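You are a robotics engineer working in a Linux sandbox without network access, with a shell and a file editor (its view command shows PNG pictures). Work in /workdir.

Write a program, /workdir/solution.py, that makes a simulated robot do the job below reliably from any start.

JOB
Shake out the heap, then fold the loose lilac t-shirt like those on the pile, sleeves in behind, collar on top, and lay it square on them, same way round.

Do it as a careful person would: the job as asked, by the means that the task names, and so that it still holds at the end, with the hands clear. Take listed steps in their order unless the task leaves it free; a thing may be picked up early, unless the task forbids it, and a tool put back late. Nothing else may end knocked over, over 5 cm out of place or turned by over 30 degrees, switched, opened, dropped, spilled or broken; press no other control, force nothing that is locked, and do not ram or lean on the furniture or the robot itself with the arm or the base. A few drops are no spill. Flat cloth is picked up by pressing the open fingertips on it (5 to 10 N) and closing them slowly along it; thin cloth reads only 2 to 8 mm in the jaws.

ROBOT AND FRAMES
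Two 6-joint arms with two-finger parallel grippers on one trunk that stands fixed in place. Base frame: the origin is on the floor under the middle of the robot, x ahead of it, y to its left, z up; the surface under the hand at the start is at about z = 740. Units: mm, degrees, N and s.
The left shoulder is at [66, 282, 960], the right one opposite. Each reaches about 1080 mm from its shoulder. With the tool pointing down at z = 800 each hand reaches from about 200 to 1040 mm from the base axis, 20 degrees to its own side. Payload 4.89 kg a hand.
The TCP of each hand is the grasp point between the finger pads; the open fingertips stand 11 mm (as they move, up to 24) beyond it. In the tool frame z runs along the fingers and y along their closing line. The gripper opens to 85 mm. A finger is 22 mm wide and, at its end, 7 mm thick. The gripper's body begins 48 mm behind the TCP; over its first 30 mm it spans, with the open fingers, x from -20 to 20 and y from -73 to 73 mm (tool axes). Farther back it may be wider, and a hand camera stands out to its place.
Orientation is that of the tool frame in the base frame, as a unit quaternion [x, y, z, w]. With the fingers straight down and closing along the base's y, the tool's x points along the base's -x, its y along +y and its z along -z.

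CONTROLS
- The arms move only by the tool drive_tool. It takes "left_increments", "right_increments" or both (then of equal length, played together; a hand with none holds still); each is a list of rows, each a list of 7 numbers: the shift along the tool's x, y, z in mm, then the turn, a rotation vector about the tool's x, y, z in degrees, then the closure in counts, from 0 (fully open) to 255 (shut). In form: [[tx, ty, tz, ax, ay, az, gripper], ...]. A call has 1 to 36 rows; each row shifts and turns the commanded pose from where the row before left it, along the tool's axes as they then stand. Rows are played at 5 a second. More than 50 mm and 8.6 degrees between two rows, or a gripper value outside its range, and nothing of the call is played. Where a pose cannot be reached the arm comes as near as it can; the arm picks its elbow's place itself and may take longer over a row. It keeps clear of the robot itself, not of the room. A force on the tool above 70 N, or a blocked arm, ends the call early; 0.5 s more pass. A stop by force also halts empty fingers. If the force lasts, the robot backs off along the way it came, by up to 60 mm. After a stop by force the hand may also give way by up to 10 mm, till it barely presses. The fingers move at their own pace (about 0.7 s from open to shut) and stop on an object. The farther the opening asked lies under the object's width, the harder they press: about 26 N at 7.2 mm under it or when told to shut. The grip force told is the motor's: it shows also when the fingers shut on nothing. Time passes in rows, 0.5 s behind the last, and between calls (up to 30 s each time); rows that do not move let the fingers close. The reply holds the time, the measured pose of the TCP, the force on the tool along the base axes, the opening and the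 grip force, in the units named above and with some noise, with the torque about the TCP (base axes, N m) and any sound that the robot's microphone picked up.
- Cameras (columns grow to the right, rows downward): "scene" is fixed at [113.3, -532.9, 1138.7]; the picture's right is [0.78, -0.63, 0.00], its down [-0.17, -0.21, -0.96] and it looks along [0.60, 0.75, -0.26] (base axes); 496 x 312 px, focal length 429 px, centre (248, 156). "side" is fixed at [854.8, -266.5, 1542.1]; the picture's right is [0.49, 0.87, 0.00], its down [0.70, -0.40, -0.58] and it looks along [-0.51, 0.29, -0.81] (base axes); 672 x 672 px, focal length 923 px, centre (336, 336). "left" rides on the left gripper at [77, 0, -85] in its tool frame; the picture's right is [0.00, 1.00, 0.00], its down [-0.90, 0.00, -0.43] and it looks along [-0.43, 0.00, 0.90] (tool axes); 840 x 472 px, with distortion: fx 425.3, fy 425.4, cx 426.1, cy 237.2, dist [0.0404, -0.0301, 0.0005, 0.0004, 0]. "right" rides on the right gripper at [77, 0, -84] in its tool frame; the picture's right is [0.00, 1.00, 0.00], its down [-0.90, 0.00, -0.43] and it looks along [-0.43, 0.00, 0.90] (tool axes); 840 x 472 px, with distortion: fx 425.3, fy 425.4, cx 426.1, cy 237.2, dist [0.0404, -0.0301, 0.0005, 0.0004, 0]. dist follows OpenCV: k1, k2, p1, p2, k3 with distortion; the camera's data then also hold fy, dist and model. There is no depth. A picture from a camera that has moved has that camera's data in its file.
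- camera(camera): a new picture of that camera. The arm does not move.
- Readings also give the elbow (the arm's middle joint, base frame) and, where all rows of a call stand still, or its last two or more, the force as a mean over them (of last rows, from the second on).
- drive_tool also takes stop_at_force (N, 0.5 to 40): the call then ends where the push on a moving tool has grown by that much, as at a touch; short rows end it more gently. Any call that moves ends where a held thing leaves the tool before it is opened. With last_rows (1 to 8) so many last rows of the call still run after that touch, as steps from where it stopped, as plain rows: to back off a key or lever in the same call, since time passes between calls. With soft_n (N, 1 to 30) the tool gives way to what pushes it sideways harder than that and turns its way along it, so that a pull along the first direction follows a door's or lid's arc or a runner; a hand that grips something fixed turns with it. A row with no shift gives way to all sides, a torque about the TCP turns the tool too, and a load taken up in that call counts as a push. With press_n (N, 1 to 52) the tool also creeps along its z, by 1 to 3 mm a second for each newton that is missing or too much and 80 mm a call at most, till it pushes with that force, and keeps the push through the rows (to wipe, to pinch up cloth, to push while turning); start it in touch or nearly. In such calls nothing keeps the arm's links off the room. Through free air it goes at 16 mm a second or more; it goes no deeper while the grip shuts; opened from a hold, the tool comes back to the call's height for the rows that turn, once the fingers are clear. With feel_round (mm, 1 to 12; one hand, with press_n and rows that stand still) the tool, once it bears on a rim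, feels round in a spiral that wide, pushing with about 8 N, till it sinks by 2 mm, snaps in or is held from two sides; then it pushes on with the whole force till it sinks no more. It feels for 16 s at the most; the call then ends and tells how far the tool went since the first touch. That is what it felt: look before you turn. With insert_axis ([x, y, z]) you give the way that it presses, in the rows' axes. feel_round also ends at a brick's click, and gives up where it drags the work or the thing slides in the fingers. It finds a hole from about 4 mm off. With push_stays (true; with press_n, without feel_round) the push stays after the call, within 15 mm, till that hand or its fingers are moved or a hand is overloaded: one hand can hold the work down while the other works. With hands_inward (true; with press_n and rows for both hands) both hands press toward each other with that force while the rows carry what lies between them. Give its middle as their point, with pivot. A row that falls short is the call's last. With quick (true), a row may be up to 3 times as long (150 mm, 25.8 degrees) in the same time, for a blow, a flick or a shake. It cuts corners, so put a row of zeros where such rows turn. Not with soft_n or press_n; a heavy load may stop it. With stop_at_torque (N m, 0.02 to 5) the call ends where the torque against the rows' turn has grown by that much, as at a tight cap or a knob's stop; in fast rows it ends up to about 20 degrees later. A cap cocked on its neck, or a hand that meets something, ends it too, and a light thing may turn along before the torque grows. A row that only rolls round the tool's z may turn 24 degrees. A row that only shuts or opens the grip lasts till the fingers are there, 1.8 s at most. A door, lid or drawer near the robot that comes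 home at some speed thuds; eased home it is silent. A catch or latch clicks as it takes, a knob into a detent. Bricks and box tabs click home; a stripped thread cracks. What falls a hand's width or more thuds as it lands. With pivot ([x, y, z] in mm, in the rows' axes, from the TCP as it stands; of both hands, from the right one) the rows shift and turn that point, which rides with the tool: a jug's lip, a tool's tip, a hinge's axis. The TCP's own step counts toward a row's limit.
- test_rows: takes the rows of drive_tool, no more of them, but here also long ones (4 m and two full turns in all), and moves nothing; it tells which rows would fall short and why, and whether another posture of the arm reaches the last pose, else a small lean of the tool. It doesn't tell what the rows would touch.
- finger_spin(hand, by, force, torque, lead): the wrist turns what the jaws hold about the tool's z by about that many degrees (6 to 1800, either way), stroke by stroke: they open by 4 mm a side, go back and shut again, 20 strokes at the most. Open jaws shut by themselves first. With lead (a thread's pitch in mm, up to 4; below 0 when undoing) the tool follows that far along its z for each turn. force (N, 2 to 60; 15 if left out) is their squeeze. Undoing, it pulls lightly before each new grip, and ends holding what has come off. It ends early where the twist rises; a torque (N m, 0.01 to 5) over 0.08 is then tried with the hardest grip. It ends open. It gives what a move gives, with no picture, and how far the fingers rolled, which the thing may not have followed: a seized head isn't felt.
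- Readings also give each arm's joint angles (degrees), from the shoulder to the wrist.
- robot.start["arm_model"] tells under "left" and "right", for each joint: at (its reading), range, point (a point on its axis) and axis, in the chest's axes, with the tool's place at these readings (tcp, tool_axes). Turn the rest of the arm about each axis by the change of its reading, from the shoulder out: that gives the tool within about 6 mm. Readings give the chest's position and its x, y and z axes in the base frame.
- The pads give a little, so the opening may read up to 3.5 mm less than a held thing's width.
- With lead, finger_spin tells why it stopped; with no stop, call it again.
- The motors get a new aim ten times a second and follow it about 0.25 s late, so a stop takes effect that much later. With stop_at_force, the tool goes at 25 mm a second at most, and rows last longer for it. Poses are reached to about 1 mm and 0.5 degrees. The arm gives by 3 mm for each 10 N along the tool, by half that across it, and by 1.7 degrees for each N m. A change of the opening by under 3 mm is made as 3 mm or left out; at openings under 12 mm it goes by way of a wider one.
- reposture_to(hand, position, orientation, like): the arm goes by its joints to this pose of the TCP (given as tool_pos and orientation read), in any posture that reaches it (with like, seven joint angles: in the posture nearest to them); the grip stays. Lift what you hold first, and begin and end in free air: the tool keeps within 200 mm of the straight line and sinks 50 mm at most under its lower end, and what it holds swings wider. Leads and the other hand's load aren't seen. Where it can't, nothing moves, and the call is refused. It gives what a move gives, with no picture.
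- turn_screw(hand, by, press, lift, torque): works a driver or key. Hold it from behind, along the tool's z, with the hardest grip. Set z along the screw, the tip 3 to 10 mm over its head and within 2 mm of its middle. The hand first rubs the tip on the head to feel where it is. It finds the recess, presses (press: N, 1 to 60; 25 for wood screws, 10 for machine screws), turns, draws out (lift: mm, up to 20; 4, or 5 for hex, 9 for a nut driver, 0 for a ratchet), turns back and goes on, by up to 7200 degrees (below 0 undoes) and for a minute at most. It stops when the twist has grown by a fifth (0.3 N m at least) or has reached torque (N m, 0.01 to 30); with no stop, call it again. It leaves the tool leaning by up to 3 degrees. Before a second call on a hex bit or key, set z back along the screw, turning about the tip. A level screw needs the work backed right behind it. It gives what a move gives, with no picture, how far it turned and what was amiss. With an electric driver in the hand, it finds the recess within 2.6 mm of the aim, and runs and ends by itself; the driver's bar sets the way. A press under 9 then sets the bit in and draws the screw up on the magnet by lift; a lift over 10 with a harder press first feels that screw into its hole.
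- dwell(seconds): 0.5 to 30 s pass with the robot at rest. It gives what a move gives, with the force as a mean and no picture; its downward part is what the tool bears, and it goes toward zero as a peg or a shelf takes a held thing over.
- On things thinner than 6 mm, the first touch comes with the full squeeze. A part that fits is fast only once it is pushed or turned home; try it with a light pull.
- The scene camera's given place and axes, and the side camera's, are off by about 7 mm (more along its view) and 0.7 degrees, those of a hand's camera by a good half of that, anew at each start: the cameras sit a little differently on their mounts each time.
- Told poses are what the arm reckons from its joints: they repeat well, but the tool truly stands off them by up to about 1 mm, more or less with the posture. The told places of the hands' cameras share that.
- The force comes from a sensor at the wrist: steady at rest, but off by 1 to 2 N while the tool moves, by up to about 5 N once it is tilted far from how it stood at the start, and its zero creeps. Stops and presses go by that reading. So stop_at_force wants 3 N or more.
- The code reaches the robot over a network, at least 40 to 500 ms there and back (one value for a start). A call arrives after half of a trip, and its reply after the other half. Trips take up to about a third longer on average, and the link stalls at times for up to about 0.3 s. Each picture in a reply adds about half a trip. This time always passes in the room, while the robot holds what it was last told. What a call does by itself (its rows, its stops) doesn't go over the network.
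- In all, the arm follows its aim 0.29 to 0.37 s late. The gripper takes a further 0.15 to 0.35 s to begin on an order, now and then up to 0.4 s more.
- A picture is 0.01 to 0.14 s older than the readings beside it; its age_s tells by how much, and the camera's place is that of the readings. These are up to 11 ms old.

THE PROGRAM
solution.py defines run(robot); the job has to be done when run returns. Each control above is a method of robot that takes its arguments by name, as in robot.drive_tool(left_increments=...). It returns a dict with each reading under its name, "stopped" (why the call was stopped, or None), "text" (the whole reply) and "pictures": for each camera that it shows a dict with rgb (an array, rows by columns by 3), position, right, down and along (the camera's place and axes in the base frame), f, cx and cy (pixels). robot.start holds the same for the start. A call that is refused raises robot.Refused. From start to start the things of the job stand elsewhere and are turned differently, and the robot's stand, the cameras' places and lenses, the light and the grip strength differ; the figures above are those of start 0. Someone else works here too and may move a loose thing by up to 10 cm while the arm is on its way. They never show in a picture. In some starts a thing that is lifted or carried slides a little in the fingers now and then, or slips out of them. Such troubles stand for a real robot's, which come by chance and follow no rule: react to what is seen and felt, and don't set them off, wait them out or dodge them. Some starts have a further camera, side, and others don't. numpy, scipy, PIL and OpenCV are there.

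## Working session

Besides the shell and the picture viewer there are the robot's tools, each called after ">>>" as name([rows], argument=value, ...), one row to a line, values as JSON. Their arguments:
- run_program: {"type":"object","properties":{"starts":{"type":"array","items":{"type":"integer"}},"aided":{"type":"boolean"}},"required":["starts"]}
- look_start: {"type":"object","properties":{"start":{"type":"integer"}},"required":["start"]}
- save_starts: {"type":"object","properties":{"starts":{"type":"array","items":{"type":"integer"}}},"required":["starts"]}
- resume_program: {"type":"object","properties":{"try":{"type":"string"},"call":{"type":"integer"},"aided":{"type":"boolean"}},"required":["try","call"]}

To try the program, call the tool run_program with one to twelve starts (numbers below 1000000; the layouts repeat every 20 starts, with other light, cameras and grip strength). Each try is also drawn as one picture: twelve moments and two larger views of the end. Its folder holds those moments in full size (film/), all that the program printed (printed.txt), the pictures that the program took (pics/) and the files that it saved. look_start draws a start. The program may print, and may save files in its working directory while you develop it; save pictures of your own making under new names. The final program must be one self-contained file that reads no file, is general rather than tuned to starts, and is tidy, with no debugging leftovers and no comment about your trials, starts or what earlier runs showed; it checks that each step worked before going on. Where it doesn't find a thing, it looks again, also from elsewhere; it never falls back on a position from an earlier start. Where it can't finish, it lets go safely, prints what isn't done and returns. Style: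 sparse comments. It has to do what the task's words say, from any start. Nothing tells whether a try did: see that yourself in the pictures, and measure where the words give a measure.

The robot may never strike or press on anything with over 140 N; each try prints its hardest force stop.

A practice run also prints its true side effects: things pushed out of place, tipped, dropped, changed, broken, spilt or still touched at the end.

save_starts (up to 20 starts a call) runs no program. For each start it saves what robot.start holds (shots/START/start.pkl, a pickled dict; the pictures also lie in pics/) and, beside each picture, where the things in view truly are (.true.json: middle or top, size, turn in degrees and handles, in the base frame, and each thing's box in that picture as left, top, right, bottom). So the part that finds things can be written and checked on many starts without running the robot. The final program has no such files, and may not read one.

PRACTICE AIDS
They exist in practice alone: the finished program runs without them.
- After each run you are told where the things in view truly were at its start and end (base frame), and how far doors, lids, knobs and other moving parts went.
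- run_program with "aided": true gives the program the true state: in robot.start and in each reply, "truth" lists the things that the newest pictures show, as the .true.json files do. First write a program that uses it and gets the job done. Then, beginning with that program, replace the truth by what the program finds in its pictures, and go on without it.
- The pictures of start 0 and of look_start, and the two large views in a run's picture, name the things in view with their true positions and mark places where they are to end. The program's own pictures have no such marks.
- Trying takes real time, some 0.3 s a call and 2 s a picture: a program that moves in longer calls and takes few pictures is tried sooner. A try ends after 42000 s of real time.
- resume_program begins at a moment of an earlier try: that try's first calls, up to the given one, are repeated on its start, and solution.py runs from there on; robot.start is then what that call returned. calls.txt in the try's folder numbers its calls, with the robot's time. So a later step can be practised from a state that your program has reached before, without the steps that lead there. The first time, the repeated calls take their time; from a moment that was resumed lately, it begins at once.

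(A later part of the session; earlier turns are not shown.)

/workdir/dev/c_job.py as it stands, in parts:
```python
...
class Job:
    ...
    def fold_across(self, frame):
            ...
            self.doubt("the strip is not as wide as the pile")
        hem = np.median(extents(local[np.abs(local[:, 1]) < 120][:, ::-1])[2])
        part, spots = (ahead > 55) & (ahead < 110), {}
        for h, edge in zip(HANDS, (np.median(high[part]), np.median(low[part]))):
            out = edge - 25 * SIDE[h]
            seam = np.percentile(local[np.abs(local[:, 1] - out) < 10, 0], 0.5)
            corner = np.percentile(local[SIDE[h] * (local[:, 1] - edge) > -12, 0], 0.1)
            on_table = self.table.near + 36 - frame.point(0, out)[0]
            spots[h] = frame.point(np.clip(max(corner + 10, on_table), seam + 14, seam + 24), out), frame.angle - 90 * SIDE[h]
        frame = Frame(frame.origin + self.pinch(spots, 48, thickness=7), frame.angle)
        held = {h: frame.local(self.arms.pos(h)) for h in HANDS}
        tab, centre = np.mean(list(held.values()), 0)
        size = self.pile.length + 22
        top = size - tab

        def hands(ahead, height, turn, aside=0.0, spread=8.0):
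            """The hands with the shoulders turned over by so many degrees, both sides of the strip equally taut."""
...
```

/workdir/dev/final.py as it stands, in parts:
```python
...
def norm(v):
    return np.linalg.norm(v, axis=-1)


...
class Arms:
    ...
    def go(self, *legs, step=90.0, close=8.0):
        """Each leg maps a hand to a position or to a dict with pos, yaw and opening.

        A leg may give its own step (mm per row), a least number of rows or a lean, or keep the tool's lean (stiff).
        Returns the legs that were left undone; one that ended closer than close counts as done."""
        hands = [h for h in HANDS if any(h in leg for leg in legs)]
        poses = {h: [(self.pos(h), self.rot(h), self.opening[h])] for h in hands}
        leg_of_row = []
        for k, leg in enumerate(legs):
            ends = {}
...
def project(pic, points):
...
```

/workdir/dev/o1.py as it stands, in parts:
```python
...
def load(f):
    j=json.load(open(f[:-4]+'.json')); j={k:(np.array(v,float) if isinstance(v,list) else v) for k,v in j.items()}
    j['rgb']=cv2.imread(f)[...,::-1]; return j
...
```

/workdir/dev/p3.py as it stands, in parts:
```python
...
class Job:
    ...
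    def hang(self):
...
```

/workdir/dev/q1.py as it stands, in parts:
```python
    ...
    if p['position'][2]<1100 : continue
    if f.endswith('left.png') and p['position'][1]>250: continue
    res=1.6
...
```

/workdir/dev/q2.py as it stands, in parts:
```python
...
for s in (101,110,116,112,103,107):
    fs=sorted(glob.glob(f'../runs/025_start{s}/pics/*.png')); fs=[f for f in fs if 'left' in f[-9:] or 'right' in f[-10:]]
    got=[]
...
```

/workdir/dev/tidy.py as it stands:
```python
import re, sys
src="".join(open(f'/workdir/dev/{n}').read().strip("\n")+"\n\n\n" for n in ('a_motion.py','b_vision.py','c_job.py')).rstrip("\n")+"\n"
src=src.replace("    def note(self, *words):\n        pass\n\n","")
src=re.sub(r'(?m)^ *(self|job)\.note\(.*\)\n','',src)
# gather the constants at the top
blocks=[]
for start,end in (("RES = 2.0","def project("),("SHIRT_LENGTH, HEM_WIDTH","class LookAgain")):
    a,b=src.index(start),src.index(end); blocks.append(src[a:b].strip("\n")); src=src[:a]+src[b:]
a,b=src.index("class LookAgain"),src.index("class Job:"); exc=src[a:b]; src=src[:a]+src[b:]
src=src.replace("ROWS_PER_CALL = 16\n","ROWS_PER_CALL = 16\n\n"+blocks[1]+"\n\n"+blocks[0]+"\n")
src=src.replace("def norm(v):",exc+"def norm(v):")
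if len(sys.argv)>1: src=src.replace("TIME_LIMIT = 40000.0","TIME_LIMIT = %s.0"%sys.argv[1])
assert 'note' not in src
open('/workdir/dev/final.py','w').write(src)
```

View /workdir/dev/m.png

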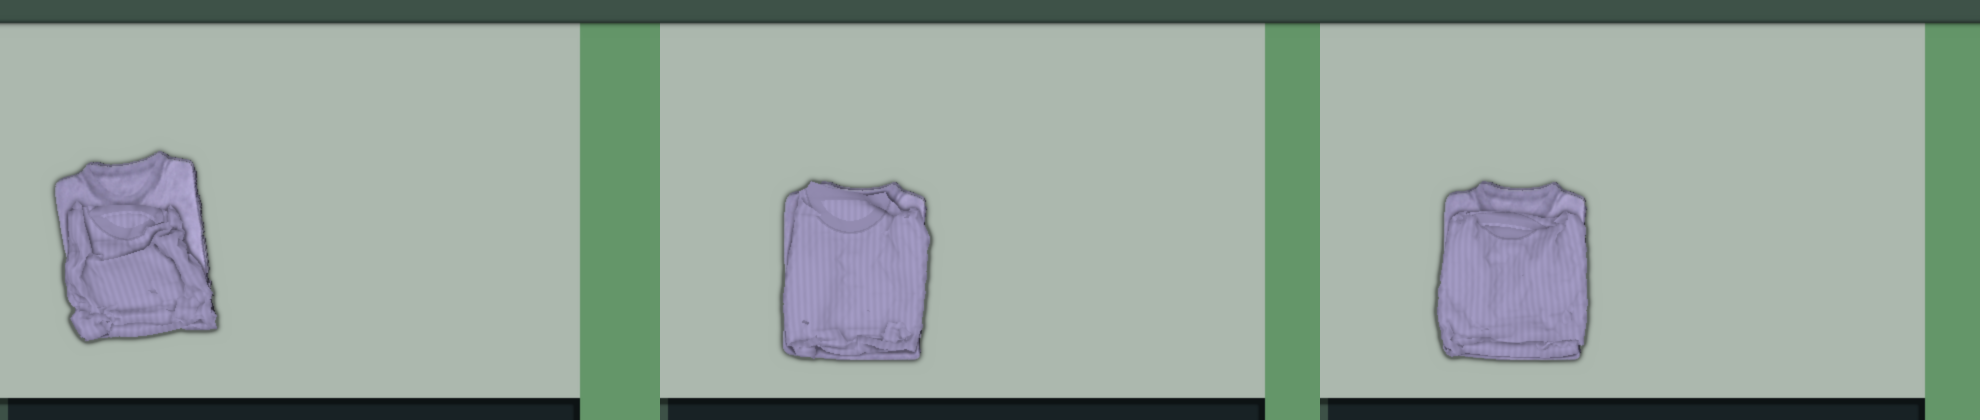

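```bash
cd /workdir/dev; sed -i 's/seam + 14, seam + 24)/seam + 14, seam + 21)/' c_job.py; python3 tidy.py 19000; cp final.py final_027.py; cp c_job.py c_job_027.py; cp final.py ../solution.py; cd ..; python3 -c "import solution; print(solution.TIME_LIMIT)"; python3 -m pyflakes solution.py 2>&1 | head
```

```text
19000.0
python3.13: No module named pyflakes
```

>>> run_program(starts=[125,128,131,133,134,137])

```text
start 125: the program ran to its end; ended at 279 s after 129 calls; force stops 0; side effects: none; picture: runs/027_start125/film.png
truly, at the start (base frame, mm): lilac t-shirt middle [500.0, 52.0, 784.0], its own corners (two of the hem, then the upper outer ends) [[406.0, 44.0, 744.0], [510.0, 71.0, 742.0], [419.0, -73.0, 752.0], [431.0, 112.0, 741.0]], the middle of its top edge [609.0, 21.0, 745.0], 12% lying open; folded lilac t-shirt middle [484.0, 405.0, 769.0], turned -85.0 degrees; folded lilac t-shirt middle [499.0, 415.0, 749.0], turned -88.0 degrees
truly, at the end (base frame, mm): lilac t-shirt middle [463.0, 408.0, 795.0], its own corners (two of the hem, then the upper outer ends) [[567.0, 475.0, 790.0], [563.0, 369.0, 792.0], [571.0, 330.0, 785.0], [542.0, 525.0, 795.0]], the middle of its top edge [653.0, 415.0, 781.0], 29% lying open
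The shirt lies folded on the pile.

start 128: the program ran to its end; ended at 305 s after 125 calls; force stops 0; side effects: none; picture: runs/027_start128/film.png
truly, at the start (base frame, mm): lilac t-shirt middle [500.0, 52.0, 784.0], its own corners (two of the hem, then the upper outer ends) [[406.0, 44.0, 744.0], [510.0, 71.0, 742.0], [419.0, -73.0, 752.0], [431.0, 112.0, 741.0]], the middle of its top edge [609.0, 21.0, 745.0], 12% lying open; folded lilac t-shirt middle [490.0, 422.0, 769.0], turned -95.0 degrees; folded lilac t-shirt middle [507.0, 419.0, 749.0], turned -98.0 degrees
truly, at the end (base frame, mm): lilac t-shirt middle [479.0, 429.0, 795.0], its own corners (two of the hem, then the upper outer ends) [[569.0, 473.0, 788.0], [544.0, 428.0, 789.0], [597.0, 357.0, 780.0], [593.0, 478.0, 780.0]], the middle of its top edge [663.0, 413.0, 781.0], 28% lying open
The shirt lies folded on the pile.

start 131: the program ran to its end; ended at 393 s after 169 calls; force stops 0; side effects: none; picture: runs/027_start131/film.png
truly, at the start (base frame, mm): lilac t-shirt middle [500.0, 53.0, 784.0], its own corners (two of the hem, then the upper outer ends) [[406.0, 45.0, 744.0], [510.0, 71.0, 742.0], [419.0, -73.0, 752.0], [431.0, 112.0, 741.0]], the middle of its top edge [609.0, 21.0, 745.0], 12% lying open; folded lilac t-shirt middle [505.0, 368.0, 769.0], turned -93.0 degrees; folded lilac t-shirt middle [522.0, 367.0, 749.0], turned -96.0 degrees
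truly, at the end (base frame, mm): lilac t-shirt middle [491.0, 367.0, 793.0], its own corners (two of the hem, then the upper outer ends) [[623.0, 407.0, 787.0], [587.0, 336.0, 800.0], [565.0, 274.0, 795.0], [596.0, 451.0, 789.0]], the middle of its top edge [672.0, 364.0, 781.0], 28% lying open
Setback: the shirt slipped out of the fingers.
The shirt lies folded on the pile.

start 133: the program ran to its end; ended at 290 s after 126 calls; force stops 0; side effects: none; picture: runs/027_start133/film.png
truly, at the start (base frame, mm): lilac t-shirt middle [500.0, 53.0, 784.0], its own corners (two of the hem, then the upper outer ends) [[406.0, 45.0, 744.0], [510.0, 71.0, 742.0], [419.0, -73.0, 752.0], [431.0, 112.0, 741.0]], the middle of its top edge [609.0, 21.0, 745.0], 12% lying open; folded lilac t-shirt middle [513.0, 499.0, 769.0], turned -90.0 degrees
truly, at the end (base frame, mm): lilac t-shirt middle [502.0, 501.0, 792.0], its own corners (two of the hem, then the upper outer ends) [[642.0, 555.0, 788.0], [624.0, 475.0, 798.0], [600.0, 410.0, 801.0], [599.0, 591.0, 789.0]], the middle of its top edge [677.0, 514.0, 781.0], 28% lying open
The shirt lies folded on the pile.

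start 134: the program ran to its end; ended at 595 s after 271 calls; force stops 0; side effects: none; picture: runs/027_start134/film.png
truly, at the start (base frame, mm): lilac t-shirt middle [500.0, 52.0, 784.0], its own corners (two of the hem, then the upper outer ends) [[406.0, 44.0, 744.0], [510.0, 71.0, 742.0], [419.0, -73.0, 752.0], [431.0, 112.0, 741.0]], the middle of its top edge [609.0, 21.0, 745.0], 12% lying open; folded lilac t-shirt middle [564.0, 515.0, 769.0], turned -106.0 degrees; folded lilac t-shirt middle [578.0, 522.0, 749.0], turned -109.0 degrees
truly, at the end (base frame, mm): lilac t-shirt middle [548.0, 513.0, 791.0], its own corners (two of the hem, then the upper outer ends) [[693.0, 529.0, 785.0], [657.0, 475.0, 788.0], [646.0, 478.0, 787.0], [659.0, 544.0, 788.0]], the middle of its top edge [727.0, 468.0, 781.0], 29% lying open
Setback: its collar does not show in the middle.
The shirt lies folded on the pile.

start 137: the program ran to its end; ended at 708 s after 283 calls; force stops 0; side effects: none; picture: runs/027_start137/film.png
truly, at the start (base frame, mm): lilac t-shirt middle [550.0, 52.0, 784.0], its own corners (two of the hem, then the upper outer ends) [[456.0, 44.0, 744.0], [560.0, 71.0, 742.0], [469.0, -73.0, 752.0], [481.0, 112.0, 741.0]], the middle of its top edge [659.0, 21.0, 745.0], 12% lying open; folded lilac t-shirt middle [541.0, 475.0, 769.0], turned -92.0 degrees
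truly, at the end (base frame, mm): lilac t-shirt middle [621.0, -49.0, 746.0], its own corners (two of the hem, then the upper outer ends) [[993.0, 41.0, 755.0], [967.0, -243.0, 746.0], [411.0, -274.0, 741.0], [424.0, 46.0, 769.0]], the middle of its top edge [316.0, 8.0, 742.0], 70% lying open
Setback: it sticks out over the pile.
Not done: the shirt does not lie neatly folded on the pile (time ran out).
```

```bash
cd /workdir/dev; python3 fin.py ../runs/027_start*
```

```text
(no output)
```

View /workdir/dev/m.png

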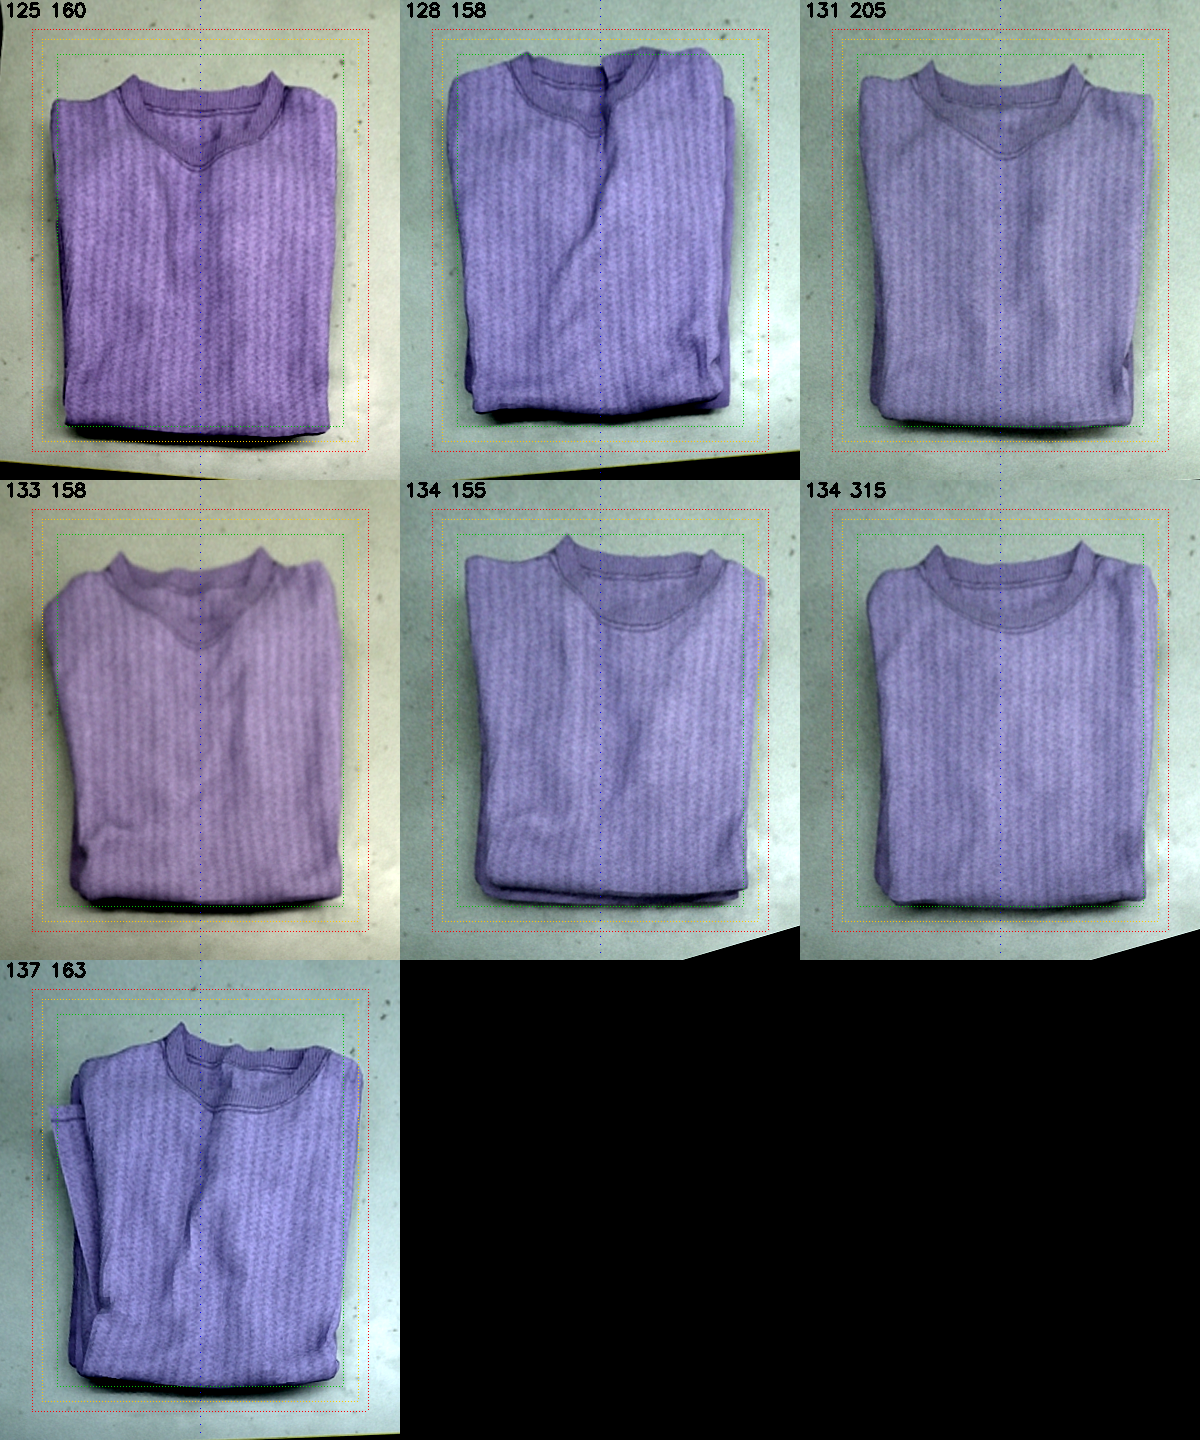

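```bash
cd /workdir/dev; cat > q4.py <<'EOF'
import sys, glob, numpy as np, cv2
from o1 import load
from final import *
rows=[]
for d,last in [a.split(':') for a in sys.argv[1:]]:
    fs=[f for f in sorted(glob.glob(f'../runs/{d}/pics/*_right.png')) if int(f.split('/')[-1][:3])<int(last)]
    fs=[f for f in fs if load(f)['position'][2]>1400][-4:]
    tiles=[]
    for f in fs:
        p=load(f); res=1.7; y=p['position'][1]
        A,B=np.meshgrid(np.arange(1040,230,-res),np.arange(y+350,y-350,-res)[:410],indexing='ij')
        uv=project(p,np.dstack([A,B,np.full(A.shape,748)])).astype(np.float32)
        im=cv2.remap(np.ascontiguousarray(p['rgb'][...,::-1]),uv[...,0],uv[...,1],cv2.INTER_CUBIC).astype(np.float32)
        im=np.clip((im-np.median(im))*2.0+170,0,255).astype(np.uint8)
        cv2.putText(im,d[-3:]+' '+f.split('/')[-1],(4,16),0,0.6,(0,0,255),2); tiles.append(im)
    rows.append(np.hstack(tiles))
cv2.imwrite('m.png',np.vstack(rows))
EOF
python3 q4.py 027_start128:158 027_start137:163 027_start134:155 027_start133:158
```

```text
(no output)
```

View /workdir/dev/m.png

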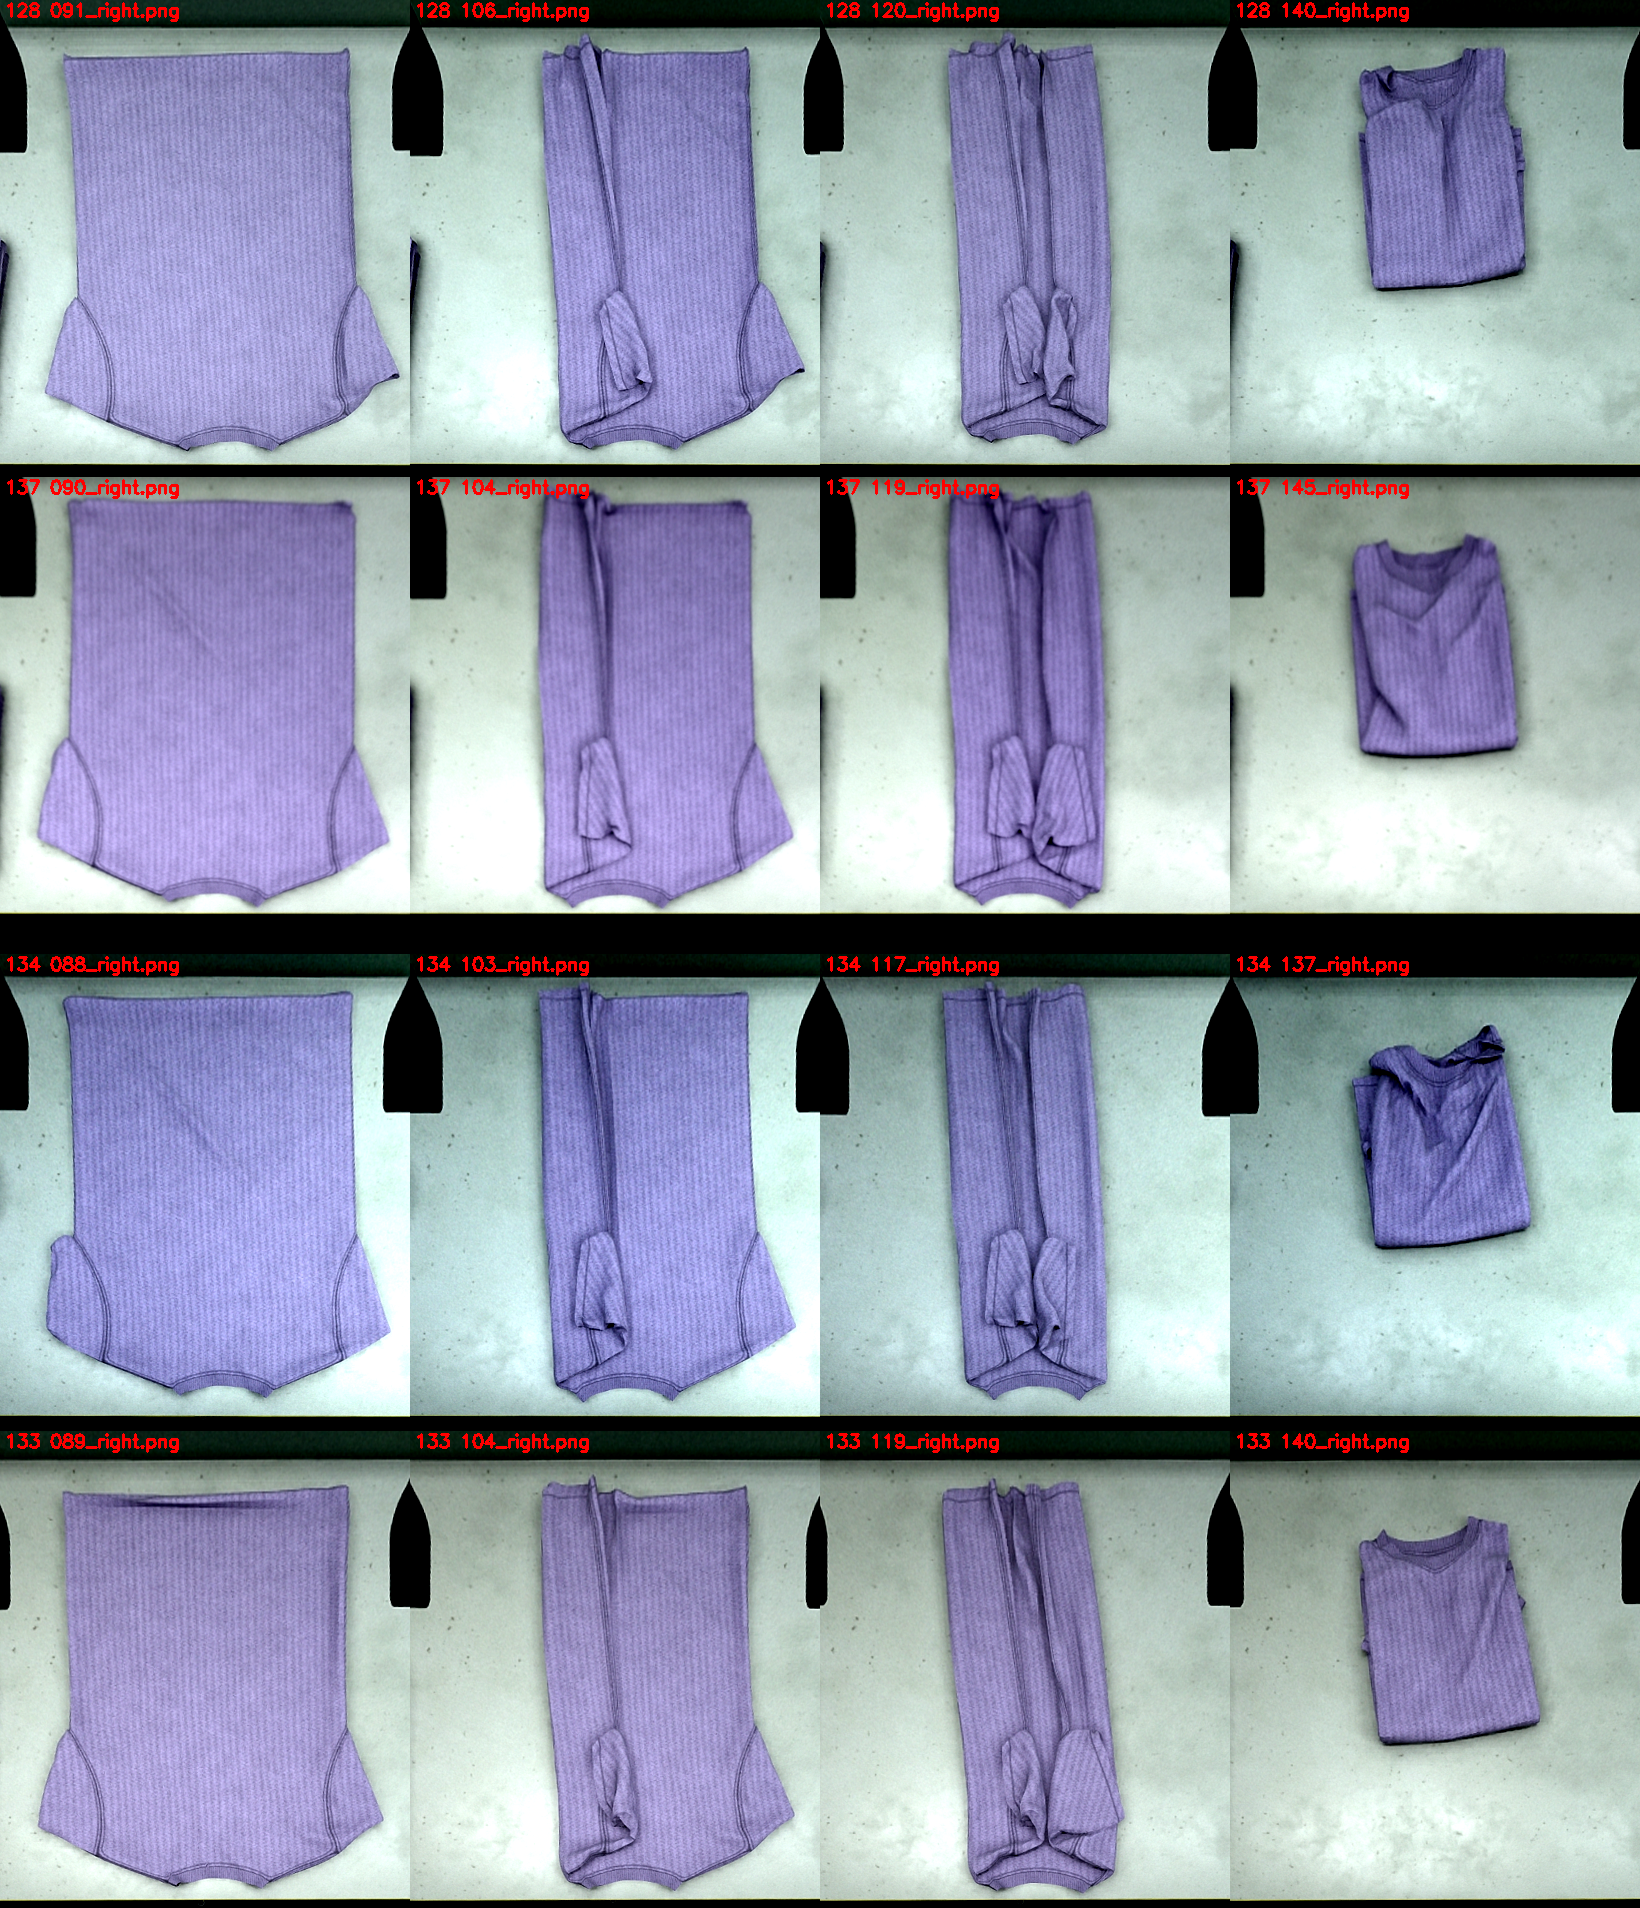

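```bash
cd /workdir/dev; cat > q5.py <<'EOF'
import sys, glob, numpy as np, cv2
from o1 import load
from final import *
tiles=[]; hang=[]
for d in sorted(glob.glob('../runs/027_start*'))+sorted(glob.glob('../runs/025_start*')):
    fs=[f for f in sorted(glob.glob(d+'/pics/*.png')) if 'left' in f[-9:] or 'right' in f[-10:]]
    P=[load(f) for f in fs]
    for i in range(len(fs)-3):
        a,b=P[i],P[i+1]
        if fs[i].endswith('left.png') and fs[i+1].endswith('right.png') and all(1120<q['position'][2]<1230 and abs(q['right'][0])>0.9 for q in (a,b)):
            k=next((j for j in range(i+2,len(fs)) if fs[j].endswith('right.png') and P[j]['position'][2]>1400),None)
            if k is None: continue
            tips=[q['position']+Rot.from_matrix(np.column_stack([-0.9*q['down']-0.43*q['along'],q['right'],-0.43*q['down']+0.9*q['along']])).apply([-77,0,109]) for q in (a,b)]
            p=P[k]; res=1.15; y=(tips[0][1]+tips[1][1])/2
            A,B=np.meshgrid(np.arange(1010,510,-res),y+np.arange(230,-200,-res),indexing='ij')
            uv=project(p,np.dstack([A,B,np.full(A.shape,756)])).astype(np.float32)
            im=cv2.remap(np.ascontiguousarray(p['rgb'][...,::-1]),uv[...,0],uv[...,1],cv2.INTER_CUBIC).astype(np.float32)
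            im=np.clip((im-np.median(im))*2.0+140,0,255).astype(np.uint8)
            cv2.putText(im,d[-3:]+' '+fs[k].split('/')[-1][:3],(4,16),0,0.6,(0,0,255),2); tiles.append(im)
            print(d[-3:],fs[i][-12:-9],tips[0].round(),tips[1].round(),'span',norm(tips[0]-tips[1]).round())
            if '027' in d:
                h=np.hstack([q['rgb'][30:430,200:640,::-1] for q in (a,b)]).astype(np.float32); h=np.clip(h*150/np.median(h),0,255).astype(np.uint8).copy()
                cv2.putText(h,d[-3:]+' '+fs[i][-12:-9],(4,16),0,0.6,(0,0,255),2); hang.append(h)
while len(tiles)%5: tiles.append(np.zeros_like(tiles[0]))
cv2.imwrite('m.png',np.vstack([np.hstack(tiles[i:i+5]) for i in range(0,len(tiles),5)]))
while len(hang)%2: hang.append(np.zeros_like(hang[0]))
cv2.imwrite('m1.png',np.vstack([np.hstack(hang[i:i+2]) for i in range(0,len(hang),2)]))
EOF
python3 q5.py; for s in 128 137 134 133 125; do echo == $s; awk '{d=$2-p; p=$2; printf "%s:%.1f%s ", $1, d, substr($4,1,1)}' ../runs/027_start$s/calls.txt | cut -d' ' -f90-122; done
```

```text
125 134 [ 480.   16. 1057.] [ 490. -211. 1058.] span 227.0
128 132 [ 491.   16. 1072.] [ 500. -187. 1073.] span 203.0
131 180 [ 478.   -8. 1077.] [ 487. -221. 1059.] span 214.0
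133 132 [ 456.   68. 1062.] [ 480. -149. 1061.] span 218.0
134 129 [ 471.   74. 1066.] [ 482. -133. 1071.] span 207.0
134 290 [ 485.   88. 1071.] [ 491. -125. 1068.] span 213.0
137 137 [ 508.   85. 1056.] [ 512. -120. 1063.] span 205.0
101 131 [ 526.  -54. 1059.] [ 535. -265. 1076.] span 212.0
101 392 [ 521.  -54. 1068.] [ 543. -318. 1056.] span 265.0
103 151 [ 525.   23. 1067.] [ 542. -164. 1046.] span 190.0
107 144 [ 504.   71. 1072.] [ 522. -138. 1068.] span 209.0
110 129 [ 512.  -10. 1061.] [ 531. -226. 1073.] span 217.0
112 132 [ 526.    8. 1068.] [ 539. -195. 1080.] span 204.0
116 130 [ 521.   87. 1057.] [ 532. -154. 1062.] span 241.0
== 128
90:4.4d 91:0.5c 92:0.9c 93:3.0d 94:0.5c 95:0.9c 96:3.3d 97:1.9d 98:2.8d 99:6.2d 100:2.3d 101:2.4d 102:0.5c 103:1.0c 104:3.7d 105:2.0d 106:1.6d 107:3.7d 108:0.5c 109:0.9c 110:3.0d 111:0.5c 112:0.8c 113:2.3d 114:2.0d 115:2.6d 116:2.3d 117:3.9d 118:3.6d 119:0.4c 120:3.4d 121:2.8d 122:2.3d
== 137
90:3.6d 91:0.5c 92:0.8c 93:2.9d 94:0.4c 95:0.8c 96:2.3d 97:1.8d 98:3.6d 99:2.2d 100:2.3d 101:1.3d 102:1.7d 103:1.8d 104:2.3d 105:2.3d 106:2.2d 107:3.2d 108:0.4c 109:0.9c 110:4.6d 111:1.9d 112:1.6d 113:3.4d 114:0.5c 115:0.8c 116:3.8d 117:0.4c 118:0.8c 119:3.2d 120:1.9d 121:2.1d 122:2.0d
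== 134
90:3.3d 91:0.1c 92:0.4c 93:2.5d 94:0.1c 95:0.4c 96:1.9d 97:1.5d 98:2.0d 99:5.7d 100:1.8d 101:1.9d 102:0.2c 103:0.4c 104:3.5d 105:1.5d 106:1.2d 107:4.2d 108:0.2c 109:0.4c 110:3.9d 111:0.1c 112:0.4c 113:1.9d 114:1.5d 115:1.6d 116:1.6d 117:3.2d 118:3.2d 119:0.1c 120:2.6d 121:2.2d 122:2.3d
== 133
90:3.4d 91:0.4c 92:0.7c 93:2.9d 94:0.4c 95:0.8c 96:2.3d 97:1.8d 98:2.2d 99:2.3d 100:6.0d 101:2.0d 102:2.2d 103:0.4c 104:0.8c 105:3.8d 106:1.8d 107:1.4d 108:4.4d 109:0.3c 110:0.8c 111:4.0d 112:0.4c 113:0.7c 114:3.1d 115:1.9d 116:2.0d 117:1.8d 118:3.8d 119:3.6d 120:0.4c 121:3.0d 122:2.4d
== 125
90:5.8d 91:3.1d 92:2.6d 93:1.2d 94:3.5d 95:0.2c 96:0.5c 97:2.7d 98:0.2c 99:0.5c 100:2.0d 101:1.8d 102:2.9d 103:5.9d 104:2.8d 105:3.0d 106:0.3c 107:0.5c 108:3.5d 109:1.6d 110:1.3d 111:3.4d 112:0.2c 113:0.5c 114:3.6d 115:0.2c 116:0.6c 117:2.9d 118:1.7d 119:2.1d 120:2.5d 121:3.5d 122:3.6d
```

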